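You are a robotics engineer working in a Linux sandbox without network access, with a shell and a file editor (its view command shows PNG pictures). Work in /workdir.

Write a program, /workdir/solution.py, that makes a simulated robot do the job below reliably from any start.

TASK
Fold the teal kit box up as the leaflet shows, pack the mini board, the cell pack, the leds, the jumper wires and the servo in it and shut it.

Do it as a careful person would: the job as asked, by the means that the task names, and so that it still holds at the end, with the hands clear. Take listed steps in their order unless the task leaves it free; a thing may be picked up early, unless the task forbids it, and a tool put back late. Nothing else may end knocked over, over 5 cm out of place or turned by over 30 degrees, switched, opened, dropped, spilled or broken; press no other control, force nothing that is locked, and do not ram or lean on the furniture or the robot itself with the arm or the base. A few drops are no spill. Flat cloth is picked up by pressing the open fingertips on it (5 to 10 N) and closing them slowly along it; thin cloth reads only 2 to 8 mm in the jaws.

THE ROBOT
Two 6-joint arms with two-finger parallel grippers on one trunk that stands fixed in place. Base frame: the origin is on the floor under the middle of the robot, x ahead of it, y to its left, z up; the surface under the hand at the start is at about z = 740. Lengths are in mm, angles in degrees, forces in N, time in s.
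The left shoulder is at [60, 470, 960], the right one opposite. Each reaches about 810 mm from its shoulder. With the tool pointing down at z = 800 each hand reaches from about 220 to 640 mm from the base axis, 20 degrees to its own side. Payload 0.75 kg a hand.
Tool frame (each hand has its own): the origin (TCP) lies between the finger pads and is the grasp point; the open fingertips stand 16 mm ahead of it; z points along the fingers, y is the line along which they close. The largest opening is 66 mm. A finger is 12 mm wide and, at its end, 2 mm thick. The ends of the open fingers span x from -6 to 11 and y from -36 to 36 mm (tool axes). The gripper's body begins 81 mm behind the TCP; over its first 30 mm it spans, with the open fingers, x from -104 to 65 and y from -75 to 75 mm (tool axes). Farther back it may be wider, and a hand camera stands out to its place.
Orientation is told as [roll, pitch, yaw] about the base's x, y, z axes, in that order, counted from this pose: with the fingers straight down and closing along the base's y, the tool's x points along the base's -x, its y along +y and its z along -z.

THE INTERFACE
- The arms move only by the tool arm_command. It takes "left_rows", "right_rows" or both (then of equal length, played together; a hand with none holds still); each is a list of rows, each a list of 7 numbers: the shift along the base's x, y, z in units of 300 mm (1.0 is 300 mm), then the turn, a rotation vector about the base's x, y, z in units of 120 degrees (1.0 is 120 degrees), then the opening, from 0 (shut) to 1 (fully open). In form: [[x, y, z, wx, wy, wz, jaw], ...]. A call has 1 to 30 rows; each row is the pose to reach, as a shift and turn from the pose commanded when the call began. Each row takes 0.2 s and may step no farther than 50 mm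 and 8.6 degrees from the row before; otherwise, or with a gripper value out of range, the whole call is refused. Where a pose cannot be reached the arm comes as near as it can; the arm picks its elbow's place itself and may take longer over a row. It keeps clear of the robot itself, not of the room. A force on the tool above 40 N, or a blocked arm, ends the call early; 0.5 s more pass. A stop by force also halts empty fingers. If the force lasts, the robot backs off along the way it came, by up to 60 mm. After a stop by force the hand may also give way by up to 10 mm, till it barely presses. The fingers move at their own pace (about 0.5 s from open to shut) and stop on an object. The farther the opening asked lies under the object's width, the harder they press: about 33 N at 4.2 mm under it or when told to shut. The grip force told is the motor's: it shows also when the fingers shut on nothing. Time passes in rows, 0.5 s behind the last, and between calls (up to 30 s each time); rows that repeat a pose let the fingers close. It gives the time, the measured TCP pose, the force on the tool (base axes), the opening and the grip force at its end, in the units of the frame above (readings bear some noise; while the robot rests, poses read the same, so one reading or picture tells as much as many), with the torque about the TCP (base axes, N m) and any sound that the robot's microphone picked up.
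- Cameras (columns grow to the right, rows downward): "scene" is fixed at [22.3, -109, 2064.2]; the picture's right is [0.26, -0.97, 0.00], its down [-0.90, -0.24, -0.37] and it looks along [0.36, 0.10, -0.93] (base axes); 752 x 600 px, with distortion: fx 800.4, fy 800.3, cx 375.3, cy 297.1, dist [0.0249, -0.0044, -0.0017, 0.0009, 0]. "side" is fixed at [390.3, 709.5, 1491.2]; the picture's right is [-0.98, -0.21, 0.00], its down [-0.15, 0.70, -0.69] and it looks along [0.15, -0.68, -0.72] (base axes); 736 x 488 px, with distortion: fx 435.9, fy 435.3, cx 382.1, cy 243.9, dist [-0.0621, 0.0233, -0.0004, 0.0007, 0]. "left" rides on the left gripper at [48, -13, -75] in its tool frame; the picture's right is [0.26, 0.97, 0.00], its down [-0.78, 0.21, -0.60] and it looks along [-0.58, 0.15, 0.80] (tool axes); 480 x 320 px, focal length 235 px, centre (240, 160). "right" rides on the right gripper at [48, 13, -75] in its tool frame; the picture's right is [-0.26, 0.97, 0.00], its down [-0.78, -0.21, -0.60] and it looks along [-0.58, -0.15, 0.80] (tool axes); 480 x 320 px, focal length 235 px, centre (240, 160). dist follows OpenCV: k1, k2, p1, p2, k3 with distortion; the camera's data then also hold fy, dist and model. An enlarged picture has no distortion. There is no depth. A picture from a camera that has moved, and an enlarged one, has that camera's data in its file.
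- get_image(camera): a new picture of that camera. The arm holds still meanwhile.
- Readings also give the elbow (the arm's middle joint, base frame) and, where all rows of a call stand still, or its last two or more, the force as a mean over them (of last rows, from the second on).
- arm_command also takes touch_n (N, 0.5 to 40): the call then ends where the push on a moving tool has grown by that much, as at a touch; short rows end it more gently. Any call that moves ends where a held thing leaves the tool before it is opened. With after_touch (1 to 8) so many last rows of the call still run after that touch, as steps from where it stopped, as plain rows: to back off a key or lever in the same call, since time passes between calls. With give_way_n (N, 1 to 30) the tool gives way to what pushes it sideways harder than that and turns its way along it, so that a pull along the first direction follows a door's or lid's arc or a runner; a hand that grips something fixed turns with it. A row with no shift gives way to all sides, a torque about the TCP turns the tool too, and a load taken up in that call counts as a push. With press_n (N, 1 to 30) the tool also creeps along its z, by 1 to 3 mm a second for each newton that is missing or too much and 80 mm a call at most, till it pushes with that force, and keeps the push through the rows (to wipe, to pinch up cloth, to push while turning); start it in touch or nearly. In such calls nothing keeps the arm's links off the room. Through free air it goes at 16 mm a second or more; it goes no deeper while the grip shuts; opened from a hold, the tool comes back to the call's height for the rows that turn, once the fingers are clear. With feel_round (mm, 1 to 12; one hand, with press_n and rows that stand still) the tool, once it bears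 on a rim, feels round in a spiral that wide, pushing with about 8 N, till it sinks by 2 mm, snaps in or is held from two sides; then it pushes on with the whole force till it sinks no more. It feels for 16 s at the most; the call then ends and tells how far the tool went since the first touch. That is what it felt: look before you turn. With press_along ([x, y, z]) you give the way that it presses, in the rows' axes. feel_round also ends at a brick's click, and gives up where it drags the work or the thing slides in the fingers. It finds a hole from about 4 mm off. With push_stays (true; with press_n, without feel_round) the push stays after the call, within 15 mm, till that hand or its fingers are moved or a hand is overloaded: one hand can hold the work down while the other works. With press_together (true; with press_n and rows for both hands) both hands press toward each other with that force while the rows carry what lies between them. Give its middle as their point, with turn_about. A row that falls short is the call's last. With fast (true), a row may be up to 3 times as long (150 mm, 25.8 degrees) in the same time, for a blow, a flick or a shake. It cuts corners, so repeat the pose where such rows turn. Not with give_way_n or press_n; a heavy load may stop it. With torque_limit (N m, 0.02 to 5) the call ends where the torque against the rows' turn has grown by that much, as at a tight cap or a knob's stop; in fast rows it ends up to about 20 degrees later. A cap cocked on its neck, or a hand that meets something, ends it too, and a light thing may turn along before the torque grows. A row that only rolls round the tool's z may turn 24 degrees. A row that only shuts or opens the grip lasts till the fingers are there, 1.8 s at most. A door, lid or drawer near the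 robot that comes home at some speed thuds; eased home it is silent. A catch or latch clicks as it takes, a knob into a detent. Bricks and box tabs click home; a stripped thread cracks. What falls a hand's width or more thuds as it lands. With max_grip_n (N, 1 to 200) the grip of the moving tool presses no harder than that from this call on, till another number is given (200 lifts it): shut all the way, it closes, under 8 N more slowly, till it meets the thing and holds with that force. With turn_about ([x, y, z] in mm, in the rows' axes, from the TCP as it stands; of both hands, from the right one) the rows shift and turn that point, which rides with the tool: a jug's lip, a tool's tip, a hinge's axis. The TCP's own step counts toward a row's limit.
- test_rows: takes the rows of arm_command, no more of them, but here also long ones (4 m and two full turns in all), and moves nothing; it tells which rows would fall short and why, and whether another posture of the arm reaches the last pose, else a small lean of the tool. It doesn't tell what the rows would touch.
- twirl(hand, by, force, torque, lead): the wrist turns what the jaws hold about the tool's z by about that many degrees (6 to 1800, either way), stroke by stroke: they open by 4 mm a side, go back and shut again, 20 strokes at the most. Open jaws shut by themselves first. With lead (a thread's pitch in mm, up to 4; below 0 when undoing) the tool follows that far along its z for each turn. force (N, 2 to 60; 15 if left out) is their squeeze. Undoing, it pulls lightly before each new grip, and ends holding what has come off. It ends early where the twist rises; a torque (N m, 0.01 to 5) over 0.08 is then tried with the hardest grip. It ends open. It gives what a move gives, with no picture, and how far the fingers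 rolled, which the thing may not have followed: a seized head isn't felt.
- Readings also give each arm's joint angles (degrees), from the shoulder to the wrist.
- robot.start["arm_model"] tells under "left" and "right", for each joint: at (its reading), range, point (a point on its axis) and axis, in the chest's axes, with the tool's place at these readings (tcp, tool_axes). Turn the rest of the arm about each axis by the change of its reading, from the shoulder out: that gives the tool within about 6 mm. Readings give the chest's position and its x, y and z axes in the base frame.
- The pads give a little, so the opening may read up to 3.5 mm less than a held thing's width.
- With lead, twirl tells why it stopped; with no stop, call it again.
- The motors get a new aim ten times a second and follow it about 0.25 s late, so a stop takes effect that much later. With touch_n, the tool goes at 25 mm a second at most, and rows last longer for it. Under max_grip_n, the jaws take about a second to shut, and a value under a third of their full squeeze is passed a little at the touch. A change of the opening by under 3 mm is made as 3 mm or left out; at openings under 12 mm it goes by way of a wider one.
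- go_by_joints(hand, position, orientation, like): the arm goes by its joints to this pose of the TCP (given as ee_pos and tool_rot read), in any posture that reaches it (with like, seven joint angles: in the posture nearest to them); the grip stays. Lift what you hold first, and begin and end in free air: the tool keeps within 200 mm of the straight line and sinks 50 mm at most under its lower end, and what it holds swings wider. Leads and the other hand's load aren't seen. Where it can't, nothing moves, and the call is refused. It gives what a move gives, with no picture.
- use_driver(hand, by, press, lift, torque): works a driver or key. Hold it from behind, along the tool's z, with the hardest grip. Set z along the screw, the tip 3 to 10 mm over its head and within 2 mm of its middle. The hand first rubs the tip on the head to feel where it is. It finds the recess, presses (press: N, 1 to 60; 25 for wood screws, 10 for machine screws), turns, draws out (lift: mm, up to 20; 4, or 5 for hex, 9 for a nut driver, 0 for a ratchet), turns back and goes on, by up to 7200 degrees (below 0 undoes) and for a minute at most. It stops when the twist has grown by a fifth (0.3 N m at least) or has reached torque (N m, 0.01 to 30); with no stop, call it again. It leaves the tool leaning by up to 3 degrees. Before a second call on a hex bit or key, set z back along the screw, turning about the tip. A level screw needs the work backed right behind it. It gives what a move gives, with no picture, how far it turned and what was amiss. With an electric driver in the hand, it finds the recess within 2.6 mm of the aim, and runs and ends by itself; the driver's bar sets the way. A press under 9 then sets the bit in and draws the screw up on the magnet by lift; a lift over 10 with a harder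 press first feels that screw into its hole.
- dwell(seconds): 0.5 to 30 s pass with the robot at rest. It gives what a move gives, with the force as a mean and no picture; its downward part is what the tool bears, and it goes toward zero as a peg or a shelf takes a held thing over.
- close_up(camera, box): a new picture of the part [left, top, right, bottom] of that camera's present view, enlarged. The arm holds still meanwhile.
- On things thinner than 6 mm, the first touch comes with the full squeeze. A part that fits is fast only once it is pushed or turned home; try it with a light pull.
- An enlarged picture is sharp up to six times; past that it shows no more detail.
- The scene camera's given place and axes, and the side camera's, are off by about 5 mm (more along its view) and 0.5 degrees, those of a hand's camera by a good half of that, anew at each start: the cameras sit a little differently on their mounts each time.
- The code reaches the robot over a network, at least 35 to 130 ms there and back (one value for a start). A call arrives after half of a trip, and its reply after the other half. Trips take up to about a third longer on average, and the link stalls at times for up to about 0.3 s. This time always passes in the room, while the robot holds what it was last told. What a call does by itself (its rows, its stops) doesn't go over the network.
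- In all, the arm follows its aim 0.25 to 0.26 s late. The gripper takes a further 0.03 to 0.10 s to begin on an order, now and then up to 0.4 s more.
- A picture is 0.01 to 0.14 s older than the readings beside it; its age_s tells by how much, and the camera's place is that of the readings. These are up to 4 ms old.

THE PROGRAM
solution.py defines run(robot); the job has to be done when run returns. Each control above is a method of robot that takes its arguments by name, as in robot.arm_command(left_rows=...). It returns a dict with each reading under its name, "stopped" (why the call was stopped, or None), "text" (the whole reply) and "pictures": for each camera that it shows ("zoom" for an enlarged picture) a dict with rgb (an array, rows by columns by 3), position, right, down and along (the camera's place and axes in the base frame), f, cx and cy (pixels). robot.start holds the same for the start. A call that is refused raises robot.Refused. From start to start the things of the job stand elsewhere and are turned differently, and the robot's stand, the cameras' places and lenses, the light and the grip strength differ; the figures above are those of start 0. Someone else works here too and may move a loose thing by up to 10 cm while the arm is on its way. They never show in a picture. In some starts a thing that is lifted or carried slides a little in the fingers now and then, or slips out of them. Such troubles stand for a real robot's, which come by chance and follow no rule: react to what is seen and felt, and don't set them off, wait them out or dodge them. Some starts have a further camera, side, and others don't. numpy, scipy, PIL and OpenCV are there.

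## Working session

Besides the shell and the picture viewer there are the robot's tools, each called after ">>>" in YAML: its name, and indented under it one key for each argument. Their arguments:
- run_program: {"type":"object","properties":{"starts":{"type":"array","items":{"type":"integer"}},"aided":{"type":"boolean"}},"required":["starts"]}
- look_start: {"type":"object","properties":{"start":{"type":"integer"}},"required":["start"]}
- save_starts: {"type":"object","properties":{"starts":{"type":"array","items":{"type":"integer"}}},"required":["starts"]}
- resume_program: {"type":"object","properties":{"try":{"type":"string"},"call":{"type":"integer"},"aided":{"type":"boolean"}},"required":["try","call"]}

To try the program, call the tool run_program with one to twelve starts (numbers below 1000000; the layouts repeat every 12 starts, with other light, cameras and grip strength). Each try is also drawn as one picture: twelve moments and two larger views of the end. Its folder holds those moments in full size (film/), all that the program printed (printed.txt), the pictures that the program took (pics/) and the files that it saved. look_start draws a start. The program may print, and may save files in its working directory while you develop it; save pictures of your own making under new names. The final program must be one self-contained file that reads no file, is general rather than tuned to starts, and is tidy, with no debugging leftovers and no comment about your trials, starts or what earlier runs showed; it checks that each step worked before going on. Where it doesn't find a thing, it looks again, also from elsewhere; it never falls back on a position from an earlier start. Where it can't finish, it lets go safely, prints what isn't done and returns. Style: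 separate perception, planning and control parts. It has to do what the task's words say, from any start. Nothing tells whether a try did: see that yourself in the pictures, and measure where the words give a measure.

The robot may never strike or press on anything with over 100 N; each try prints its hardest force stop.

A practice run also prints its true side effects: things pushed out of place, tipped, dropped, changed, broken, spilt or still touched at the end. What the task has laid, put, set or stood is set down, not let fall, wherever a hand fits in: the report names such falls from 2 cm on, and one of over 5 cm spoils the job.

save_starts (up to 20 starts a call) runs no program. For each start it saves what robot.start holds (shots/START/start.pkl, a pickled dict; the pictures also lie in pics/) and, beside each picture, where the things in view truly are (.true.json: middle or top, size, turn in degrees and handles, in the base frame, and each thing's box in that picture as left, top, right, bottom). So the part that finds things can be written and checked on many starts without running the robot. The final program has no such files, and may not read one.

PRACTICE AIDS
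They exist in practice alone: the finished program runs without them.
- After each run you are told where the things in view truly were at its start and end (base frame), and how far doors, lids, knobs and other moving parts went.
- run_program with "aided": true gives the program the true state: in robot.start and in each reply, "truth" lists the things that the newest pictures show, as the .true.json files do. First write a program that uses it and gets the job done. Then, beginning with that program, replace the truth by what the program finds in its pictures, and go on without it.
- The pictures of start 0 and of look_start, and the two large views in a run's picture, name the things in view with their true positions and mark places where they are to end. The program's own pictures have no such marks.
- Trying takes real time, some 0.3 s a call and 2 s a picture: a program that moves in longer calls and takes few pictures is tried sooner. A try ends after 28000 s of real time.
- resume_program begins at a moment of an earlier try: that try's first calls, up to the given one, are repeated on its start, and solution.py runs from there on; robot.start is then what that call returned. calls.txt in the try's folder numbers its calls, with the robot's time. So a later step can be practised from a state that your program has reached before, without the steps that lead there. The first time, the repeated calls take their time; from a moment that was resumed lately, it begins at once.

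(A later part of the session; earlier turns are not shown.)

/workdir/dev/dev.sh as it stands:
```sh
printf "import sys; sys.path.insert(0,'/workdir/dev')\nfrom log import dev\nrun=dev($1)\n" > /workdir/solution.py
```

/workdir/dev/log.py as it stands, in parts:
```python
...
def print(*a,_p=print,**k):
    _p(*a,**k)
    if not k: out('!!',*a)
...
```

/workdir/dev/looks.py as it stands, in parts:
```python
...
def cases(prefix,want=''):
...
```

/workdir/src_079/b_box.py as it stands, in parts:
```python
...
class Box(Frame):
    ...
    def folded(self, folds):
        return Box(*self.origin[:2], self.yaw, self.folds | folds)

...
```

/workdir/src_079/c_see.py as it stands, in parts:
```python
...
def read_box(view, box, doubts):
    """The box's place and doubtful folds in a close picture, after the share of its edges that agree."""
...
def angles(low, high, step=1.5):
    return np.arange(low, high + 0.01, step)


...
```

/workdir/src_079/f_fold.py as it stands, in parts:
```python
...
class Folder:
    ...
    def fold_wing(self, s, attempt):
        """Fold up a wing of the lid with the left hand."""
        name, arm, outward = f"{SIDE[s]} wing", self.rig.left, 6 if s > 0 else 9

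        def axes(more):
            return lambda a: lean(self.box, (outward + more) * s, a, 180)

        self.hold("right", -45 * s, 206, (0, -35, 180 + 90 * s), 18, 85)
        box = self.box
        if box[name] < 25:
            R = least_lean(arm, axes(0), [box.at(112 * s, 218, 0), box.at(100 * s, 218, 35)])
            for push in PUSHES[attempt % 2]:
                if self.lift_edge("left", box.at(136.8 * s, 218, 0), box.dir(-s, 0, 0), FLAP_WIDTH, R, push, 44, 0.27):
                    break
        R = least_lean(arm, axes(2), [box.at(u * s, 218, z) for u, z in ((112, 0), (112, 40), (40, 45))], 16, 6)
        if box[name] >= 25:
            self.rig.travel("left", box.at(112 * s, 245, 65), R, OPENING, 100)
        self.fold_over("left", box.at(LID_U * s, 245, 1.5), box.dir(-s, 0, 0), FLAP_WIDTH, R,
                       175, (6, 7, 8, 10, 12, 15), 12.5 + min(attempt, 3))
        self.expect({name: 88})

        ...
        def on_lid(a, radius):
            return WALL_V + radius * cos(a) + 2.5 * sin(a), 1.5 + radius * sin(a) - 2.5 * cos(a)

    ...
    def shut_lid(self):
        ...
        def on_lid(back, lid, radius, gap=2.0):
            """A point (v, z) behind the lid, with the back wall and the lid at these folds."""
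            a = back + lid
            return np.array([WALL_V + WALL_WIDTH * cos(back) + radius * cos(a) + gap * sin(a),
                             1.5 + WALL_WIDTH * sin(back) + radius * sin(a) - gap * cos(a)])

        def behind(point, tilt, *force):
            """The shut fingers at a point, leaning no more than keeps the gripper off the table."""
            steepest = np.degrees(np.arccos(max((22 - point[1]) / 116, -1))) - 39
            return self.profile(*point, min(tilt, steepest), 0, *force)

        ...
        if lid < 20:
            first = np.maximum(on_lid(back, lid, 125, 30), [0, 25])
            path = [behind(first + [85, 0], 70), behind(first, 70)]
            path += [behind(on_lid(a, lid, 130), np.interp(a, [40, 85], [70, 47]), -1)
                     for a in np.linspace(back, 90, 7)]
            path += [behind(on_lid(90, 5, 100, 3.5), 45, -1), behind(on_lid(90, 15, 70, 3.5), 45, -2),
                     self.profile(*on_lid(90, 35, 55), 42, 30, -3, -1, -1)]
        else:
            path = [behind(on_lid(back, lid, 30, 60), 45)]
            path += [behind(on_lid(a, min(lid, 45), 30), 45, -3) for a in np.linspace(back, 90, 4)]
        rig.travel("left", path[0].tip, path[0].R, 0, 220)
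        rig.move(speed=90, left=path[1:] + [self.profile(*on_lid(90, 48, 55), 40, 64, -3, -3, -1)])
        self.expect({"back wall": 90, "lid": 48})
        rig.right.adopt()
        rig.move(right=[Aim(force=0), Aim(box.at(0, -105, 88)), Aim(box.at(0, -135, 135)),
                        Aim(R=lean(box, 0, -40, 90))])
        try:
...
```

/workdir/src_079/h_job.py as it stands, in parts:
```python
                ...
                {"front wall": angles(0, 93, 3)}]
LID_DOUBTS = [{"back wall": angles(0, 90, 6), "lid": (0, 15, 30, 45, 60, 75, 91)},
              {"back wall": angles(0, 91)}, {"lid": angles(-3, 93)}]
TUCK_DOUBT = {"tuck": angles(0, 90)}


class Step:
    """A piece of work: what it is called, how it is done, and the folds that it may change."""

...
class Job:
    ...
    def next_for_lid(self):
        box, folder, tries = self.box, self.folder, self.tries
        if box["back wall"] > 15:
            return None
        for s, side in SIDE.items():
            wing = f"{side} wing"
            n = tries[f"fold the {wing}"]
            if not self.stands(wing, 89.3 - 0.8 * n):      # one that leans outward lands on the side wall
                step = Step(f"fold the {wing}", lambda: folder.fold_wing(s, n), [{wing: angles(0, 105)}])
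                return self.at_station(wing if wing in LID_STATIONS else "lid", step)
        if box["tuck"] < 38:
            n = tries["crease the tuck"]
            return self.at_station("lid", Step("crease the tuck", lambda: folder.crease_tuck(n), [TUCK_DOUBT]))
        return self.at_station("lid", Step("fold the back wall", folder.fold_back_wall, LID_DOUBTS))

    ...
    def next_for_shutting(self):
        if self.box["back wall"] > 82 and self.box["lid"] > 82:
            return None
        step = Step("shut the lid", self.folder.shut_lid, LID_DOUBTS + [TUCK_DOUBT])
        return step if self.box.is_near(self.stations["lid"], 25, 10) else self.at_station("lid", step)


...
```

View /tmp/a.png

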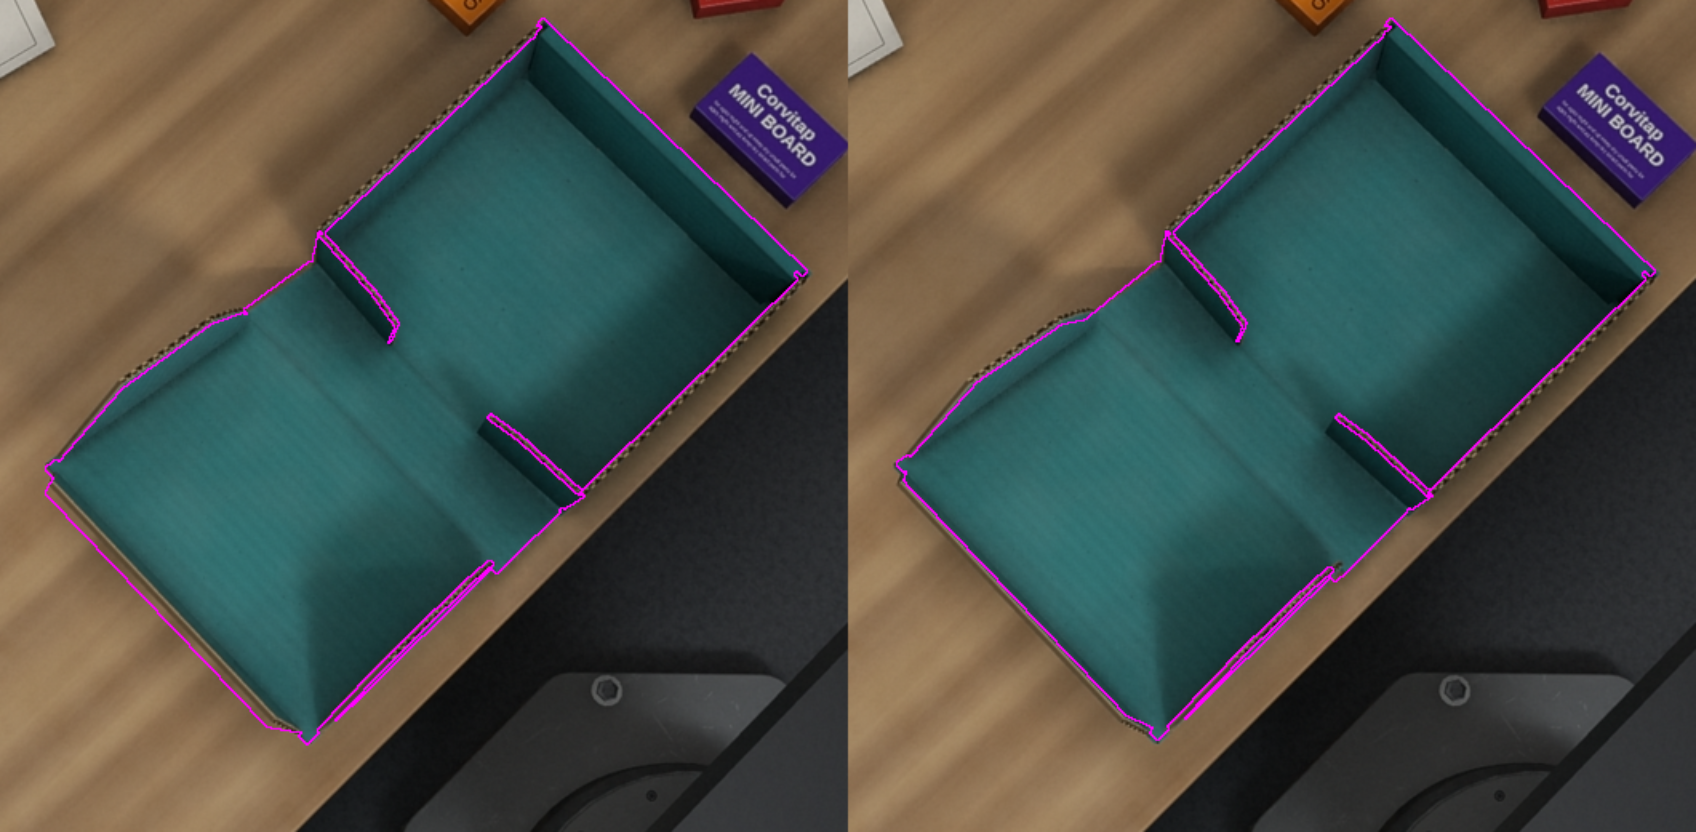

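```bash
cd /workdir && cat > /tmp/e.py <<'EOF'
import sys;sys.path.insert(0,'dev');from ed import *
sub('src/h_job.py',('''LID_DOUBTS = [{"back wall": angles(0, 90, 6), "lid": (0, 15, 30, 45, 60, 75, 91)},
              {"back wall": angles(0, 91)}, {"lid": angles(-3, 93)}]
TUCK_DOUBT = {"tuck": angles(0, 90)}
''','''TUCK_DOUBT = {"tuck": angles(0, 90)}
BACK_DOUBTS = [{"back wall": angles(0, 60, 3), "tuck": angles(36, 66, 3)}, {"lid": angles(-3, 60)}]
LID_DOUBTS = [{"back wall": angles(0, 90, 6), "lid": (0, 15, 30, 45, 60, 75, 91)},
              {"back wall": angles(0, 91)}, {"lid": angles(-3, 93)}, TUCK_DOUBT]
'''),('folder.fold_back_wall, LID_DOUBTS)','folder.fold_back_wall, BACK_DOUBTS)'),('LID_DOUBTS + [TUCK_DOUBT]','LID_DOUBTS'))
sub('src/f_fold.py',('path = [behind(on_lid(back, lid, 30, 60), 45)]','path = [behind(np.maximum(on_lid(back, lid, 30, 60), [0, 25]), 45)]'),
 ('(6, 7, 8, 10, 12, 15), 12.5 + min','(6, 7, 8, 10, 12, 15), 13.5 + min'))
EOF
python3 /tmp/e.py; cat > dev/bw.py <<'EOF'
"""after the back wall pass: python3 dev/bw.py prefix"""
import sys,re;sys.path.insert(0,'/workdir/dev')
from looks import *
if __name__=='__main__':
  for d,step,v,b,q,err in cases(sys.argv[1],'fold the back wall'):
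    b=b.folded({'back wall':31,'lid':0})
    out=[]
    for D in (LID_DOUBTS[:3],BACK_DOUBTS):
        t=time.time();a,s=read_box(v,b,D)
        out.append('%3.0f %3.0f %3.0f q%.2f %.1fs'%(s['back wall'],s['lid'],s['tuck'],a,time.time()-t))
    print(d,q,' | '.join(out),flush=True)
EOF
python3 dev/bw.py 079; python3 dev/bw.py 078; python3 dev/bw.py 076
```

```text
079_start360 0.94  28   0  46 q0.93 0.7s |  28   0  45 q0.92 0.8s
079_start365 0.84  28   1  47 q0.84 0.7s |  28   1  46 q0.83 0.8s
079_start370 0.86  28  -0  47 q0.87 0.7s |  29   1  43 q0.83 0.8s
079_start371 0.94  29  -1  46 q0.93 0.7s |  29   0  43 q0.91 0.8s
079_start372 0.79   2  30  46 q0.80 0.8s |  27   0  49 q0.90 0.8s
079_start372 0.8   6  29  45 q0.80 0.8s |  30   0  51 q0.89 0.9s
079_start372 0.85  21  16  45 q0.85 0.7s |  32   1  51 q0.88 0.8s
079_start373 0.95  29  -1  46 q0.95 0.7s |  29  -0  45 q0.94 0.9s
079_start374 0.9  26   2  46 q0.91 0.7s |  27  -0  48 q0.91 0.9s
079_start375 0.9  28   1  46 q0.90 0.7s |  28   0  46 q0.90 0.8s
079_start376 0.9  30  -1  44 q0.90 0.8s |  30  -0  43 q0.88 0.9s
079_start377 0.92  28   1  45 q0.92 0.7s |  29  -1  46 q0.93 0.9s
079_start378 0.92  28   1  46 q0.91 0.8s |  28   0  45 q0.91 0.9s
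079_start379 0.97  28  -0  47 q0.98 0.8s |  29   0  45 q0.96 0.8s
078_start349 0.94  28  -1  46 q0.94 0.7s |  28  -0  45 q0.92 0.8s
078_start359 0.91  28   0  47 q0.91 0.7s |  28   1  44 q0.89 0.8s
078_start360 0.97  28  -1  46 q0.97 0.7s |  29   1  42 q0.93 0.9s
078_start361 0.92  29  -0  46 q0.93 0.7s |  28  -0  47 q0.93 0.8s
078_start362 0.93  30  -2  45 q0.94 0.7s |  29  -1  45 q0.93 0.8s
078_start363 0.76  28   0  46 q0.78 0.8s |  28   0  45 q0.77 0.8s
078_start364 0.92  28   0  44 q0.92 0.7s |  28  -0  44 q0.92 0.8s
078_start365 0.89  28  -0  44 q0.89 0.7s |  29   0  42 q0.87 0.8s
078_start366 0.91  29  -1  47 q0.92 0.7s |  29  -1  47 q0.92 0.9s
078_start367 0.87  28   1  46 q0.87 0.8s |  27  -0  51 q0.91 0.8s
078_start368 0.92  28   0  46 q0.92 0.7s |  29   0  45 q0.91 0.9s
078_start369 0.91  28   0  46 q0.91 0.7s |  29   0  45 q0.91 0.8s
076_start338 0.84  27   1  48 q0.84 0.7s |  27  -0  51 q0.86 0.8s
076_start348 0.92  28   0  47 q0.91 0.7s |  29  -0  47 q0.92 0.8s
076_start349 0.94  29  -1  44 q0.94 0.8s |  29  -1  44 q0.93 0.8s
076_start350 0.9  28   1  46 q0.89 0.8s |  28   0  46 q0.88 0.8s
076_start351 0.85  29  -1  46 q0.85 0.7s |  29  -0  46 q0.84 0.8s
076_start352 0.77  30  -1  44 q0.78 0.7s |  29   0  44 q0.80 0.8s
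076_start353 0.95  28   1  47 q0.95 0.7s |  29  -1  47 q0.96 0.8s
076_start354 0.92  28   0  45 q0.92 0.8s |  27  -0  48 q0.94 0.8s
076_start355 0.89  28   0  48 q0.89 0.7s |  29   0  48 q0.88 0.9s
076_start357 0.9  28   1  49 q0.90 0.7s |  28  -0  49 q0.91 0.8s
076_start358 0.91  28   0  45 q0.91 0.8s |  28   1  42 q0.90 0.8s
076_start359 0.93  29  -0  46 q0.93 0.7s |  29  -0  46 q0.93 0.8s
```

```bash
cd /workdir && sh dev/dev.sh && cat solution.py && cat dev/brief.sh
```

```text
import sys; sys.path.insert(0,'/workdir/dev')
from log import dev
run=dev()
# one short paragraph per run: steps taken more than once, troubles, end state
for R in $(ls -d /workdir/runs/${1:-$(ls /workdir/runs | tail -1 | cut -c1-3)}*); do echo "# $(basename $R) $(grep '^==' $R/log.txt | sed -E 's/^== [0-9]+ //; s/ \(sim.*//' | sort | uniq -c | awk '$1>1{$1=$1"x"; printf "%s; ",$0}')"
grep -E '^(!!|ERR|DONE)' $R/log.txt | sed "s/[{}']//g; s/: /=/g" | cut -c1-200 | uniq -c | sed 's/^ *1 //'; done
```

>>> run_program:
  starts: [380,381,382,383,384,385,386,387,388,389,390,391]
  aided: true

```text
start 380: the program ran to its end; ended at 1001 s after 654 calls; force stops 0; side effects: none; picture: runs/080_start380/film.png
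truly, at the start (base frame, mm): teal kit box middle [399.0, 109.0, 741.0], turned -5.0 degrees; mini board middle [374.0, -278.0, 748.0], turned 172.0 degrees; teal kit box inside top [399.0, 111.0, 743.0], turned -5.0 degrees; cell pack middle [507.0, -140.0, 748.0], turned 19.0 degrees; leds middle [584.0, -275.0, 748.0], turned -5.0 degrees; jumper wires middle [325.0, -191.0, 748.0], turned -91.0 degrees; servo middle [650.0, -153.0, 749.0], turned -31.0 degrees; teal kit box front wall middle [389.0, -1.0, 741.0], turned to -0.0 degrees (shut 90.0, open 0.0); teal kit box left front ear middle [269.0, 12.0, 741.0], turned to -0.0 degrees (shut 90.0, open 0.0); teal kit box left side middle [278.0, 119.0, 741.0], turned to 0.0 degrees (shut 90.0, open 0.0); teal kit box wall top middle [386.0, -34.0, 741.0], turned to -0.0 degrees (shut 90.0, open 0.0); teal kit box inner wall middle [384.0, -65.0, 741.0], turned to -0.0 degrees (shut 90.0, open 0.0); teal kit box right front ear middle [510.0, -8.0, 741.0], turned to -0.0 degrees (shut 90.0, open 0.0); teal kit box back wall middle [408.0, 219.0, 741.0], turned to -0.0 degrees (shut 90.0, open 0.0); teal kit box right side middle [519.0, 99.0, 741.0], turned to -0.0 degrees (shut 90.0, open 0.0); teal kit box left back ear middle [288.0, 226.0, 741.0], turned to 0.0 degrees (shut 90.0, open 0.0)
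truly, at the end (base frame, mm): teal kit box middle [407.0, -129.0, 741.0], turned -3.0 degrees; mini board middle [370.0, -96.0, 751.0], turned 88.0 degrees; teal kit box inside top [407.0, -127.0, 743.0], turned -3.0 degrees; cell pack middle [450.0, -163.0, 751.0], turned -93.0 degrees; leds middle [409.0, -165.0, 751.0], turned -93.0 degrees; jumper wires middle [419.0, -101.0, 751.0], turned -92.0 degrees; servo middle [362.0, -164.0, 752.0], turned -92.0 degrees; purple keycap middle [345.0, 542.0, 746.0], turned -92.0 degrees; green keycap middle [345.0, 592.0, 746.0], turned -88.0 degrees; orange keycap middle [345.0, 492.0, 746.0], turned -87.0 degrees; blue keycap middle [397.0, 542.0, 746.0], turned -94.0 degrees; white keycap middle [397.0, 592.0, 746.0], turned -96.0 degrees; red keycap middle [397.0, 492.0, 746.0], turned -90.0 degrees; yellow keycap middle [449.0, 542.0, 746.0], turned -83.0 degrees; pink keycap middle [449.0, 592.0, 746.0], turned -89.0 degrees; brass knob middle [515.0, 572.0, 748.0], turned -90.0 degrees
truly, parts that move: teal kit box front wall turns from 90 (shut) to 0 (open) degrees: -0 at the start, -0 to 90.5 on the way, 89.5 at the end; teal kit box left front ear turns from 90 (shut) to 0 (open) degrees: -0 at the start, -78.6 to 167 on the way, 89.6 at the end; teal kit box left side turns from 90 (shut) to 0 (open) degrees: 0 at the start, 0 to 161.6 on the way, 89.6 at the end; teal kit box wall top turns from 90 (shut) to 0 (open) degrees: -0 at the start, -0.1 to 98.2 on the way, 89.3 at the end; teal kit box inner wall turns from 90 (shut) to 0 (open) degrees: -0 at the start, -1.2 to 109.7 on the way, 90 at the end; teal kit box right front ear turns from 90 (shut) to 0 (open) degrees: -0 at the start, -78.9 to 171.3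 on the way, 89.6 at the end; teal kit box back wall turns from 90 (shut) to 0 (open) degrees: -0 at the start, -0.1 to 90.4 on the way, 87.9 at the end; teal kit box right side turns from 90 (shut) to 0 (open) degrees: -0 at the start, -0 to 161.9 on the way, 89.6 at the end

start 381: the program ran to its end; ended at 895 s after 591 calls; force stops 0; side effects: none; picture: runs/080_start381/film.png
truly, at the start (base frame, mm): teal kit box middle [397.0, 6.0, 741.0], turned 20.0 degrees; mini board middle [438.0, -372.0, 748.0], turned -51.0 degrees; teal kit box inside top [396.0, 8.0, 743.0], turned 20.0 degrees; cell pack middle [437.0, -277.0, 748.0], turned -85.0 degrees; leds middle [303.0, -343.0, 748.0], turned 69.0 degrees; jumper wires middle [544.0, -239.0, 748.0], turned -45.0 degrees; servo middle [314.0, -211.0, 749.0], turned -50.0 degrees; teal kit box left side middle [283.0, -35.0, 741.0], turned to 0.0 degrees (shut 90.0, open 0.0); teal kit box left back ear middle [247.0, 66.0, 741.0], turned to 0.0 degrees (shut 90.0, open 0.0); teal kit box back wall middle [359.0, 110.0, 741.0], turned to -0.0 degrees (shut 90.0, open 0.0); teal kit box left front ear middle [320.0, -136.0, 741.0], turned to -0.0 degrees (shut 90.0, open 0.0); teal kit box left lid wing middle [219.0, 175.0, 741.0], turned to 0.0 degrees (shut 90.0, open 0.0); teal kit box front wall middle [434.0, -98.0, 741.0], turned to -0.0 degrees (shut 90.0, open 0.0); teal kit box lid middle [323.0, 209.0, 741.0], turned to -0.0 degrees (shut 90.0, open 0.0); teal kit box wall top middle [445.0, -129.0, 741.0], turned to -0.0 degrees (shut 90.0, open 0.0); teal kit box right side middle [510.0, 47.0, 741.0], turned to -0.0 degrees (shut 90.0, open 0.0)
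truly, at the end (base frame, mm): teal kit box middle [402.0, -129.0, 741.0], turned 0.0 degrees; mini board middle [364.0, -97.0, 751.0], turned -90.0 degrees; teal kit box inside top [402.0, -127.0, 743.0], turned 0.0 degrees; cell pack middle [447.0, -161.0, 751.0], turned -90.0 degrees; leds middle [403.0, -167.0, 751.0], turned 90.0 degrees; jumper wires middle [413.0, -96.0, 751.0], turned -90.0 degrees; servo middle [359.0, -164.0, 752.0], turned 90.0 degrees; green keycap middle [345.0, 492.0, 746.0], turned -88.0 degrees; white keycap middle [397.0, 493.0, 746.0], turned -96.0 degrees; purple keycap middle [345.0, 442.0, 746.0], turned -92.0 degrees; keypad case middle [445.0, 613.0, 757.0], turned -90.0 degrees; blue keycap middle [397.0, 443.0, 746.0], turned -94.0 degrees; pink keycap middle [449.0, 492.0, 746.0], turned -89.0 degrees; orange keycap middle [345.0, 393.0, 746.0], turned -87.0 degrees; yellow keycap middle [449.0, 443.0, 746.0], turned -83.0 degrees; red keycap middle [397.0, 393.0, 746.0], turned -90.0 degrees
truly, parts that move: teal kit box left side turns from 90 (shut) to 0 (open) degrees: 0 at the start, 0 to 161.8 on the way, 89.7 at the end; teal kit box left back ear turns from 90 (shut) to 0 (open) degrees: 0 at the start, -78.8 to 169.8 on the way, 89.5 at the end; teal kit box back wall turns from 90 (shut) to 0 (open) degrees: -0 at the start, -0.1 to 90.4 on the way, 87.9 at the end; teal kit box left front ear turns from 90 (shut) to 0 (open) degrees: -0 at the start, -78.8 to 165.7 on the way, 89.6 at the end; teal kit box left lid wing turns from 90 (shut) to 0 (open) degrees: 0 at the start, 0 to 172 on the way, 91.2 at the end; teal kit box front wall turns from 90 (shut) to 0 (open) degrees: -0 at the start, -0 to 90.4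 on the way, 89.5 at the end; teal kit box lid turns from 90 (shut) to 0 (open) degrees: -0 at the start, -0.4 to 93.9 on the way, 93.9 at the end; teal kit box wall top turns from 90 (shut) to 0 (open) degrees: -0 at the start, -0.2 to 98.1 on the way, 88.8 at the end

start 382: the program ran to its end; ended at 934 s after 596 calls; force stops 0; side effects: none; picture: runs/080_start382/film.png
truly, at the start (base frame, mm): teal kit box middle [412.0, 95.0, 741.0], turned -18.0 degrees; mini board middle [283.0, -230.0, 748.0], turned 164.0 degrees; teal kit box inside top [413.0, 96.0, 743.0], turned -18.0 degrees; cell pack middle [422.0, -317.0, 748.0], turned 13.0 degrees; leds middle [617.0, -209.0, 748.0], turned -172.0 degrees; jumper wires middle [460.0, -176.0, 748.0], turned -87.0 degrees; servo middle [513.0, -286.0, 749.0], turned 89.0 degrees; teal kit box left front ear middle [264.0, 30.0, 741.0], turned to -0.0 degrees (shut 90.0, open 0.0); teal kit box front wall middle [378.0, -11.0, 741.0], turned to -0.0 degrees (shut 90.0, open 0.0); teal kit box wall top middle [368.0, -41.0, 741.0], turned to -0.0 degrees (shut 90.0, open 0.0); teal kit box inner wall middle [358.0, -72.0, 741.0], turned to -0.0 degrees (shut 90.0, open 0.0); teal kit box left side middle [297.0, 132.0, 741.0], turned to 0.0 degrees (shut 90.0, open 0.0); teal kit box right front ear middle [493.0, -45.0, 741.0], turned to -0.0 degrees (shut 90.0, open 0.0); teal kit box left back ear middle [331.0, 235.0, 741.0], turned to 0.0 degrees (shut 90.0, open 0.0); teal kit box back wall middle [446.0, 200.0, 741.0], turned to -0.0 degrees (shut 90.0, open 0.0); teal kit box right side middle [527.0, 57.0, 741.0], turned to -0.0 degrees (shut 90.0, open 0.0)
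truly, at the end (base frame, mm): teal kit box middle [406.0, -131.0, 741.0], turned 0.0 degrees; mini board middle [370.0, -97.0, 751.0], turned 90.0 degrees; teal kit box inside top [406.0, -130.0, 743.0], turned 0.0 degrees; cell pack middle [454.0, -164.0, 751.0], turned 91.0 degrees; leds middle [410.0, -164.0, 751.0], turned -90.0 degrees; jumper wires middle [420.0, -98.0, 751.0], turned 90.0 degrees; servo middle [361.0, -166.0, 752.0], turned 89.0 degrees; green keycap middle [295.0, 542.0, 746.0], turned -88.0 degrees; white keycap middle [347.0, 543.0, 746.0], turned -96.0 degrees; purple keycap middle [295.0, 492.0, 746.0], turned -92.0 degrees; blue keycap middle [347.0, 493.0, 746.0], turned -94.0 degrees; pink keycap middle [399.0, 542.0, 746.0], turned -89.0 degrees; orange keycap middle [295.0, 443.0, 746.0], turned -87.0 degrees; yellow keycap middle [399.0, 493.0, 746.0], turned -83.0 degrees; red keycap middle [347.0, 443.0, 746.0], turned -90.0 degrees; keypad case middle [395.0, 663.0, 757.0], turned -90.0 degrees
truly, parts that move: teal kit box left front ear turns from 90 (shut) to 0 (open) degrees: -0 at the start, -78.8 to 166.3 on the way, 89.6 at the end; teal kit box front wall turns from 90 (shut) to 0 (open) degrees: -0 at the start, -0 to 90.4 on the way, 89.5 at the end; teal kit box wall top turns from 90 (shut) to 0 (open) degrees: -0 at the start, -0.2 to 98.2 on the way, 89.3 at the end; teal kit box inner wall turns from 90 (shut) to 0 (open) degrees: -0 at the start, -0.9 to 110.7 on the way, 90 at the end; teal kit box left side turns from 90 (shut) to 0 (open) degrees: 0 at the start, 0 to 161.9 on the way, 89.7 at the end; teal kit box right front ear turns from 90 (shut) to 0 (open) degrees: -0 at the start, -78.3 to 168.2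 on the way, 89.6 at the end; teal kit box left back ear turns from 90 (shut) to 0 (open) degrees: 0 at the start, -78.8 to 164.7 on the way, 89.5 at the end; teal kit box back wall turns from 90 (shut) to 0 (open) degrees: -0 at the start, -0.1 to 90.4 on the way, 88 at the end

start 383: the program ran to its end; ended at 1038 s after 672 calls; force stops 1, the hardest at 40 N; side effects: none; picture: runs/080_start383/film.png
truly, at the start (base frame, mm): teal kit box middle [472.0, 147.0, 741.0], turned -18.0 degrees; mini board middle [519.0, -233.0, 748.0], turned 2.0 degrees; teal kit box inside top [473.0, 148.0, 743.0], turned -18.0 degrees; cell pack middle [499.0, -135.0, 748.0], turned 92.0 degrees; leds middle [392.0, -205.0, 748.0], turned 14.0 degrees; jumper wires middle [671.0, -125.0, 748.0], turned 53.0 degrees; servo middle [617.0, -213.0, 749.0], turned 166.0 degrees; teal kit box left front ear middle [324.0, 83.0, 741.0], turned to -0.0 degrees (shut 90.0, open 0.0); teal kit box left side middle [358.0, 185.0, 741.0], turned to 0.0 degrees (shut 90.0, open 0.0); teal kit box front wall middle [437.0, 42.0, 741.0], turned to -0.0 degrees (shut 90.0, open 0.0); teal kit box wall top middle [427.0, 11.0, 741.0], turned to -0.0 degrees (shut 90.0, open 0.0); teal kit box inner wall middle [417.0, -19.0, 741.0], turned to -0.0 degrees (shut 90.0, open 0.0); teal kit box left back ear middle [392.0, 287.0, 741.0], turned to 0.0 degrees (shut 90.0, open 0.0); teal kit box back wall middle [508.0, 252.0, 741.0], turned to -0.0 degrees (shut 90.0, open 0.0); teal kit box right front ear middle [553.0, 7.0, 741.0], turned to -0.0 degrees (shut 90.0, open 0.0); teal kit box right side middle [587.0, 109.0, 741.0], turned to -0.0 degrees (shut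 90.0, open 0.0)
truly, at the end (base frame, mm): teal kit box middle [396.0, -129.0, 741.0], turned 0.0 degrees; mini board middle [357.0, -96.0, 751.0], turned 90.0 degrees; teal kit box inside top [396.0, -127.0, 743.0], turned 0.0 degrees; cell pack middle [440.0, -161.0, 751.0], turned -90.0 degrees; leds middle [401.0, -165.0, 751.0], turned -93.0 degrees; jumper wires middle [406.0, -96.0, 751.0], turned 91.0 degrees; servo middle [353.0, -166.0, 752.0], turned 90.0 degrees; purple keycap middle [395.0, 542.0, 746.0], turned -92.0 degrees; green keycap middle [395.0, 592.0, 746.0], turned -88.0 degrees; orange keycap middle [395.0, 492.0, 746.0], turned -87.0 degrees; blue keycap middle [447.0, 542.0, 746.0], turned -94.0 degrees; white keycap middle [447.0, 592.0, 746.0], turned -96.0 degrees; red keycap middle [447.0, 492.0, 746.0], turned -90.0 degrees; yellow keycap middle [499.0, 542.0, 746.0], turned -83.0 degrees; pink keycap middle [499.0, 592.0, 746.0], turned -89.0 degrees; keypad case middle [495.0, 712.0, 757.0], turned -90.0 degrees
truly, parts that move: teal kit box left front ear turns from 90 (shut) to 0 (open) degrees: -0 at the start, -78.6 to 171.6 on the way, 89.6 at the end; teal kit box left side turns from 90 (shut) to 0 (open) degrees: 0 at the start, 0 to 161.5 on the way, 89.6 at the end; teal kit box front wall turns from 90 (shut) to 0 (open) degrees: -0 at the start, -0 to 90.4 on the way, 89.5 at the end; teal kit box wall top turns from 90 (shut) to 0 (open) degrees: -0 at the start, -0.2 to 97.7 on the way, 89.1 at the end; teal kit box inner wall turns from 90 (shut) to 0 (open) degrees: -0 at the start, -0 to 109.1 on the way, 90.2 at the end; teal kit box left back ear turns from 90 (shut) to 0 (open) degrees: 0 at the start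, -78.5 to 165.1 on the way, 89.5 at the end; teal kit box back wall turns from 90 (shut) to 0 (open) degrees: -0 at the start, -0.1 to 90.4 on the way, 87.9 at the end; teal kit box right front ear turns from 90 (shut) to 0 (open) degrees: -0 at the start, -78.8 to 169.4 on the way, 89.6 at the end
fold the front wall: stopped in row 2 (left hand): the force on the tool passed its limit at 40 N (the readings are from after the stop); the commanded pose is now the measured one

start 384: the program ran to its end; ended at 929 s after 618 calls; force stops 0; side effects: none; picture: runs/080_start384/film.png
truly, at the start (base frame, mm): teal kit box middle [443.0, 68.0, 741.0], turned 9.0 degrees; mini board middle [384.0, -216.0, 748.0], turned -107.0 degrees; teal kit box inside top [443.0, 70.0, 743.0], turned 9.0 degrees; cell pack middle [647.0, -316.0, 748.0], turned -90.0 degrees; leds middle [450.0, -325.0, 748.0], turned -126.0 degrees; jumper wires middle [676.0, -205.0, 748.0], turned 17.0 degrees; servo middle [485.0, -204.0, 749.0], turned 90.0 degrees; teal kit box left side middle [324.0, 50.0, 741.0], turned to 0.0 degrees (shut 90.0, open 0.0); teal kit box left front ear middle [340.0, -56.0, 741.0], turned to -0.0 degrees (shut 90.0, open 0.0); teal kit box front wall middle [460.0, -41.0, 741.0], turned to -0.0 degrees (shut 90.0, open 0.0); teal kit box left back ear middle [308.0, 156.0, 741.0], turned to 0.0 degrees (shut 90.0, open 0.0); teal kit box wall top middle [465.0, -73.0, 741.0], turned to -0.0 degrees (shut 90.0, open 0.0); teal kit box back wall middle [426.0, 178.0, 741.0], turned to -0.0 degrees (shut 90.0, open 0.0); teal kit box inner wall middle [470.0, -105.0, 741.0], turned to -0.0 degrees (shut 90.0, open 0.0);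 teal kit box right side middle [562.0, 86.0, 741.0], turned to -0.0 degrees (shut 90.0, open 0.0); teal kit box right front ear middle [579.0, -20.0, 741.0], turned to -0.0 degrees (shut 90.0, open 0.0)
truly, at the end (base frame, mm): teal kit box middle [407.0, -126.0, 741.0], turned 1.0 degrees; mini board middle [369.0, -95.0, 751.0], turned 92.0 degrees; teal kit box inside top [407.0, -124.0, 743.0], turned 1.0 degrees; cell pack middle [458.0, -143.0, 751.0], turned -88.0 degrees; leds middle [411.0, -160.0, 751.0], turned -89.0 degrees; jumper wires middle [421.0, -90.0, 751.0], turned 91.0 degrees; servo middle [367.0, -164.0, 752.0], turned 91.0 degrees; green keycap middle [395.0, 542.0, 746.0], turned -88.0 degrees; purple keycap middle [395.0, 492.0, 746.0], turned -92.0 degrees; orange keycap middle [395.0, 442.0, 746.0], turned -87.0 degrees; white keycap middle [447.0, 542.0, 746.0], turned -96.0 degrees; blue keycap middle [447.0, 492.0, 746.0], turned -94.0 degrees; red keycap middle [447.0, 442.0, 746.0], turned -90.0 degrees; pink keycap middle [499.0, 542.0, 746.0], turned -89.0 degrees; yellow keycap middle [499.0, 492.0, 746.0], turned -83.0 degrees; brass knob middle [565.0, 522.0, 748.0], turned -90.0 degrees
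truly, parts that move: teal kit box left side turns from 90 (shut) to 0 (open) degrees: 0 at the start, 0 to 161.7 on the way, 89.7 at the end; teal kit box left front ear turns from 90 (shut) to 0 (open) degrees: -0 at the start, -77.5 to 166.3 on the way, 89.6 at the end; teal kit box front wall turns from 90 (shut) to 0 (open) degrees: -0 at the start, -0 to 90.5 on the way, 89.5 at the end; teal kit box left back ear turns from 90 (shut) to 0 (open) degrees: 0 at the start, -78.8 to 169.4 on the way, 89.6 at the end; teal kit box wall top turns from 90 (shut) to 0 (open) degrees: -0 at the start, -0.2 to 97.9 on the way, 88.5 at the end; teal kit box back wall turns from 90 (shut) to 0 (open) degrees: -0 at the start, -0.1 to 90.4 on the way, 87.9 at the end; teal kit box inner wall turns from 90 (shut) to 0 (open) degrees: -0 at the start, -0 to 110 on the way, 90.8 at the end; teal kit box right side turns from 90 (shut) to 0 (open) degrees: -0 at the start, -0 to 162.1 on the way, 89.8 at the end

start 385: the program ran to its end; ended at 1015 s after 648 calls; force stops 0; side effects: none; picture: runs/080_start385/film.png
truly, at the start (base frame, mm): teal kit box middle [393.0, 57.0, 741.0], turned 0.0 degrees; mini board middle [374.0, -249.0, 748.0], turned 89.0 degrees; teal kit box inside top [393.0, 58.0, 743.0], turned 0.0 degrees; cell pack middle [541.0, -192.0, 748.0], turned -86.0 degrees; leds middle [306.0, -263.0, 748.0], turned -120.0 degrees; jumper wires middle [489.0, -269.0, 748.0], turned -23.0 degrees; servo middle [565.0, -290.0, 749.0], turned 101.0 degrees; teal kit box left side middle [272.0, 58.0, 741.0], turned to 0.0 degrees (shut 90.0, open 0.0); teal kit box left front ear middle [271.0, -50.0, 741.0], turned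 to -0.0 degrees (shut 90.0, open 0.0); teal kit box front wall middle [392.0, -54.0, 741.0], turned to -0.0 degrees (shut 90.0, open 0.0); teal kit box wall top middle [392.0, -87.0, 741.0], turned to -0.0 degrees (shut 90.0, open 0.0); teal kit box left back ear middle [273.0, 165.0, 741.0], turned to 0.0 degrees (shut 90.0, open 0.0); teal kit box inner wall middle [391.0, -118.0, 741.0], turned to -0.0 degrees (shut 90.0, open 0.0); teal kit box back wall middle [394.0, 167.0, 741.0], turned to -0.0 degrees (shut 90.0, open 0.0); teal kit box right side middle [513.0, 56.0, 741.0], turned to -0.0 degrees (shut 90.0, open 0.0); teal kit box right front ear middle [512.0, -52.0, 741.0], turned to -0.0 degrees (shut 90.0, open 0.0)
truly, at the end (base frame, mm): teal kit box middle [404.0, -126.0, 741.0], turned 1.0 degrees; mini board middle [366.0, -92.0, 751.0], turned -88.0 degrees; teal kit box inside top [404.0, -124.0, 743.0], turned 1.0 degrees; cell pack middle [451.0, -153.0, 751.0], turned 91.0 degrees; leds middle [411.0, -157.0, 751.0], turned 95.0 degrees; jumper wires middle [414.0, -93.0, 751.0], turned -88.0 degrees; servo middle [363.0, -165.0, 752.0], turned 91.0 degrees; green keycap middle [295.0, 542.0, 746.0], turned -88.0 degrees; white keycap middle [347.0, 542.0, 746.0], turned -96.0 degrees; purple keycap middle [295.0, 492.0, 746.0], turned -92.0 degrees; blue keycap middle [347.0, 492.0, 746.0], turned -94.0 degrees; pink keycap middle [399.0, 542.0, 746.0], turned -89.0 degrees; orange keycap middle [295.0, 442.0, 746.0], turned -87.0 degrees; yellow keycap middle [399.0, 492.0, 746.0], turned -83.0 degrees; red keycap middle [347.0, 442.0, 746.0], turned -90.0 degrees; brass knob middle [465.0, 522.0, 748.0], turned -90.0 degrees
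truly, parts that move: teal kit box left side turns from 90 (shut) to 0 (open) degrees: 0 at the start, 0 to 161.8 on the way, 89.7 at the end; teal kit box left front ear turns from 90 (shut) to 0 (open) degrees: -0 at the start, -78.8 to 166.9 on the way, 89.6 at the end; teal kit box front wall turns from 90 (shut) to 0 (open) degrees: -0 at the start, -0 to 90.4 on the way, 89.5 at the end; teal kit box wall top turns from 90 (shut) to 0 (open) degrees: -0 at the start, -0.1 to 98 on the way, 90.8 at the end; teal kit box left back ear turns from 90 (shut) to 0 (open) degrees: 0 at the start, -78.8 to 168.1 on the way, 89.5 at the end; teal kit box inner wall turns from 90 (shut) to 0 (open) degrees: -0 at the start, -0 to 109.4 on the way, 88.5 at the end; teal kit box back wall turns from 90 (shut) to 0 (open) degrees: -0 at the start, -0.1 to 90.4 on the way, 88 at the end; teal kit box right side turns from 90 (shut) to 0 (open) degrees: -0 at the start, -0 to 162 on the way, 89.8 at the end

start 386: the program ran to its end; ended at 921 s after 622 calls; force stops 0; side effects: none; picture: runs/080_start386/film.png
truly, at the start (base frame, mm): teal kit box middle [349.0, 37.0, 741.0], turned -27.0 degrees; mini board middle [294.0, -330.0, 748.0], turned -123.0 degrees; teal kit box inside top [349.0, 39.0, 743.0], turned -27.0 degrees; cell pack middle [311.0, -251.0, 748.0], turned 6.0 degrees; leds middle [389.0, -261.0, 748.0], turned -54.0 degrees; jumper wires middle [439.0, -334.0, 748.0], turned 14.0 degrees; servo middle [602.0, -218.0, 749.0], turned -34.0 degrees; teal kit box front wall middle [299.0, -62.0, 741.0], turned to -0.0 degrees (shut 90.0, open 0.0); teal kit box wall top middle [284.0, -91.0, 741.0], turned to -0.0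 degrees (shut 90.0, open 0.0); teal kit box left front ear middle [193.0, -5.0, 741.0], turned to -0.0 degrees (shut 90.0, open 0.0); teal kit box left side middle [241.0, 91.0, 741.0], turned to 0.0 degrees (shut 90.0, open 0.0); teal kit box inner wall middle [270.0, -119.0, 741.0], turned to -0.0 degrees (shut 90.0, open 0.0); teal kit box right front ear middle [408.0, -113.0, 741.0], turned to -0.0 degrees (shut 90.0, open 0.0); teal kit box right side middle [456.0, -17.0, 741.0], turned to -0.0 degrees (shut 90.0, open 0.0); teal kit box back wall middle [398.0, 136.0, 741.0], turned to -0.0 degrees (shut 90.0, open 0.0); teal kit box left back ear middle [289.0, 188.0, 741.0], turned to 0.0 degrees (shut 90.0, open 0.0)
truly, at the end (base frame, mm): teal kit box middle [401.0, -132.0, 741.0], turned 1.0 degrees; mini board middle [363.0, -102.0, 751.0], turned -88.0 degrees; teal kit box inside top [401.0, -130.0, 743.0], turned 1.0 degrees; cell pack middle [447.0, -161.0, 751.0], turned 92.0 degrees; leds middle [407.0, -168.0, 751.0], turned 90.0 degrees; jumper wires middle [413.0, -101.0, 751.0], turned 92.0 degrees; servo middle [360.0, -169.0, 752.0], turned -89.0 degrees; green keycap middle [295.0, 542.0, 746.0], turned -88.0 degrees; white keycap middle [347.0, 543.0, 746.0], turned -96.0 degrees; purple keycap middle [295.0, 492.0, 746.0], turned -92.0 degrees; blue keycap middle [347.0, 493.0, 746.0], turned -94.0 degrees; pink keycap middle [399.0, 542.0, 746.0], turned -89.0 degrees; yellow keycap middle [399.0, 493.0, 746.0], turned -83.0 degrees; keypad case middle [395.0, 663.0, 757.0], turned -90.0 degrees; orange keycap middle [295.0, 443.0, 746.0], turned -87.0 degrees; red keycap middle [347.0, 443.0, 746.0], turned -90.0 degrees
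truly, parts that move: teal kit box front wall turns from 90 (shut) to 0 (open) degrees: -0 at the start, -0 to 90.5 on the way, 89.5 at the end; teal kit box wall top turns from 90 (shut) to 0 (open) degrees: -0 at the start, -0.2 to 97.9 on the way, 88.6 at the end; teal kit box left front ear turns from 90 (shut) to 0 (open) degrees: -0 at the start, -78 to 165.8 on the way, 89.6 at the end; teal kit box left side turns from 90 (shut) to 0 (open) degrees: 0 at the start, 0 to 161.8 on the way, 89.6 at the end; teal kit box inner wall turns from 90 (shut) to 0 (open) degrees: -0 at the start, -0 to 109.1 on the way, 90.7 at the end; teal kit box right front ear turns from 90 (shut) to 0 (open) degrees: -0 at the start, -78.8 to 167.8 on the way, 89.6 at the end; teal kit box right side turns from 90 (shut) to 0 (open) degrees: -0 at the start, -0 to 161.9 on the way, 89.6 at the end; teal kit box back wall turns from 90 (shut) to 0 (open) degrees: -0 at the start, -0.1 to 90.4 on the way, 87.9 at the end

start 387: the program ran to its end; ended at 899 s after 606 calls; force stops 0; side effects: none; picture: runs/080_start387/film.png
truly, at the start (base frame, mm): teal kit box middle [418.0, -10.0, 741.0], turned 15.0 degrees; mini board middle [305.0, -261.0, 748.0], turned -114.0 degrees; teal kit box inside top [418.0, -8.0, 743.0], turned 15.0 degrees; cell pack middle [378.0, -361.0, 748.0], turned 47.0 degrees; leds middle [527.0, -285.0, 748.0], turned 68.0 degrees; jumper wires middle [276.0, -380.0, 748.0], turned -96.0 degrees; servo middle [467.0, -368.0, 749.0], turned 82.0 degrees; teal kit box left side middle [301.0, -40.0, 741.0], turned to 0.0 degrees (shut 90.0, open 0.0); teal kit box left back ear middle [275.0, 64.0, 741.0], turned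 to 0.0 degrees (shut 90.0, open 0.0); teal kit box left front ear middle [329.0, -144.0, 741.0], turned to -0.0 degrees (shut 90.0, open 0.0); teal kit box back wall middle [390.0, 97.0, 741.0], turned to -0.0 degrees (shut 90.0, open 0.0); teal kit box left lid wing middle [257.0, 175.0, 741.0], turned to 0.0 degrees (shut 90.0, open 0.0); teal kit box front wall middle [446.0, -117.0, 741.0], turned to -0.0 degrees (shut 90.0, open 0.0); teal kit box wall top middle [454.0, -149.0, 741.0], turned to -0.0 degrees (shut 90.0, open 0.0); teal kit box lid middle [364.0, 199.0, 741.0], turned to 0.0 degrees (shut 90.0, open 0.0); teal kit box inner wall middle [462.0, -179.0, 741.0], turned to -0.0 degrees (shut 90.0, open 0.0)
truly, at the end (base frame, mm): teal kit box middle [410.0, -120.0, 741.0], turned 0.0 degrees; mini board middle [373.0, -87.0, 751.0], turned 90.0 degrees; teal kit box inside top [410.0, -119.0, 743.0], turned 0.0 degrees; cell pack middle [457.0, -148.0, 751.0], turned 90.0 degrees; leds middle [413.0, -155.0, 751.0], turned 91.0 degrees; jumper wires middle [422.0, -89.0, 751.0], turned -91.0 degrees; servo middle [366.0, -157.0, 752.0], turned 90.0 degrees; keypad case middle [395.0, 563.0, 757.0], turned -90.0 degrees; green keycap middle [295.0, 442.0, 746.0], turned -88.0 degrees; white keycap middle [347.0, 443.0, 746.0], turned -96.0 degrees; pink keycap middle [399.0, 442.0, 746.0], turned -89.0 degrees; purple keycap middle [295.0, 392.0, 746.0], turned -92.0 degrees; blue keycap middle [347.0, 393.0, 746.0], turned -94.0 degrees; switch holder middle [345.0, 738.0, 747.0], turned -90.0 degrees; yellow keycap middle [399.0, 393.0, 746.0], turned -83.0 degrees; brass knob middle [465.0, 422.0, 748.0], turned -90.0 degrees
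truly, parts that move: teal kit box left side turns from 90 (shut) to 0 (open) degrees: 0 at the start, 0 to 161.6 on the way, 89.6 at the end; teal kit box left back ear turns from 90 (shut) to 0 (open) degrees: 0 at the start, -78.6 to 166.4 on the way, 89.5 at the end; teal kit box left front ear turns from 90 (shut) to 0 (open) degrees: -0 at the start, -78.6 to 165.8 on the way, 89.6 at the end; teal kit box back wall turns from 90 (shut) to 0 (open) degrees: -0 at the start, -0.1 to 90.4 on the way, 87.9 at the end; teal kit box left lid wing turns from 90 (shut) to 0 (open) degrees: 0 at the start, 0 to 172 on the way, 91.6 at the end; teal kit box front wall turns from 90 (shut) to 0 (open) degrees: -0 at the start, -0.1 to 90.5 on the way, 89.5 at the end; teal kit box wall top turns from 90 (shut) to 0 (open) degrees: -0 at the start, -0.2 to 98.3 on the way, 89 at the end; teal kit box lid turns from 90 (shut) to 0 (open) degrees: 0 at the start, -0.8 to 94 on the way, 94 at the end
pack the cell pack: the cell pack is not in the fingers

start 388: the program ran to its end; ended at 1022 s after 677 calls; force stops 0; side effects: none; picture: runs/080_start388/film.png
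truly, at the start (base frame, mm): teal kit box middle [438.0, 108.0, 741.0], turned 13.0 degrees; mini board middle [393.0, -211.0, 748.0], turned -26.0 degrees; teal kit box inside top [437.0, 110.0, 743.0], turned 13.0 degrees; cell pack middle [513.0, -192.0, 748.0], turned -170.0 degrees; leds middle [639.0, -224.0, 748.0], turned 82.0 degrees; jumper wires middle [629.0, -72.0, 748.0], turned -138.0 degrees; servo middle [306.0, -224.0, 749.0], turned -157.0 degrees; teal kit box left side middle [320.0, 81.0, 741.0], turned to 0.0 degrees (shut 90.0, open 0.0); teal kit box left back ear middle [296.0, 185.0, 741.0], turned to 0.0 degrees (shut 90.0, open 0.0); teal kit box back wall middle [412.0, 216.0, 741.0], turned to -0.0 degrees (shut 90.0, open 0.0); teal kit box left front ear middle [346.0, -24.0, 741.0], turned to -0.0 degrees (shut 90.0, open 0.0); teal kit box front wall middle [463.0, 1.0, 741.0], turned to -0.0 degrees (shut 90.0, open 0.0); teal kit box left lid wing middle [281.0, 297.0, 741.0], turned to 0.0 degrees (shut 90.0, open 0.0); teal kit box wall top middle [471.0, -31.0, 741.0], turned to -0.0 degrees (shut 90.0, open 0.0); teal kit box lid middle [388.0, 319.0, 741.0], turned to 0.0 degrees (shut 90.0, open 0.0); teal kit box right side middle [555.0, 136.0, 741.0], turned to -0.0 degrees (shut 90.0, open 0.0)
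truly, at the end (base frame, mm): teal kit box middle [406.0, -128.0, 741.0], turned 1.0 degrees; mini board middle [368.0, -97.0, 751.0], turned 91.0 degrees; teal kit box inside top [406.0, -126.0, 743.0], turned 1.0 degrees; cell pack middle [452.0, -164.0, 751.0], turned -89.0 degrees; leds middle [407.0, -166.0, 751.0], turned 91.0 degrees; jumper wires middle [420.0, -94.0, 751.0], turned 91.0 degrees; servo middle [359.0, -164.0, 752.0], turned 90.0 degrees; purple keycap middle [345.0, 542.0, 746.0], turned -92.0 degrees; green keycap middle [345.0, 592.0, 746.0], turned -88.0 degrees; orange keycap middle [345.0, 492.0, 746.0], turned -87.0 degrees; blue keycap middle [397.0, 542.0, 746.0], turned -94.0 degrees; white keycap middle [397.0, 592.0, 746.0], turned -96.0 degrees; red keycap middle [397.0, 492.0, 746.0], turned -90.0 degrees; yellow keycap middle [449.0, 542.0, 746.0], turned -83.0 degrees; pink keycap middle [449.0, 592.0, 746.0], turned -89.0 degrees; keypad case middle [445.0, 712.0, 757.0], turned -90.0 degrees
truly, parts that move: teal kit box left side turns from 90 (shut) to 0 (open) degrees: 0 at the start, 0 to 161.9 on the way, 89.8 at the end; teal kit box left back ear turns from 90 (shut) to 0 (open) degrees: 0 at the start, -78.8 to 168.7 on the way, 89.5 at the end; teal kit box back wall turns from 90 (shut) to 0 (open) degrees: -0 at the start, -0.1 to 90.4 on the way, 87.9 at the end; teal kit box left front ear turns from 90 (shut) to 0 (open) degrees: -0 at the start, -78.9 to 168.5 on the way, 89.6 at the end; teal kit box front wall turns from 90 (shut) to 0 (open) degrees: -0 at the start, -0 to 90.4 on the way, 89.5 at the end; teal kit box left lid wing turns from 90 (shut) to 0 (open) degrees: 0 at the start, 0 to 172 on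 the way, 93 at the end; teal kit box wall top turns from 90 (shut) to 0 (open) degrees: -0 at the start, -0.1 to 98.3 on the way, 90.2 at the end; teal kit box lid turns from 90 (shut) to 0 (open) degrees: 0 at the start, -0.6 to 93.9 on the way, 93.9 at the end
put the mini board aside: the mini board is not in the fingers

start 389: the program ran to its end; ended at 943 s after 597 calls; force stops 0; side effects: none; picture: runs/080_start389/film.png
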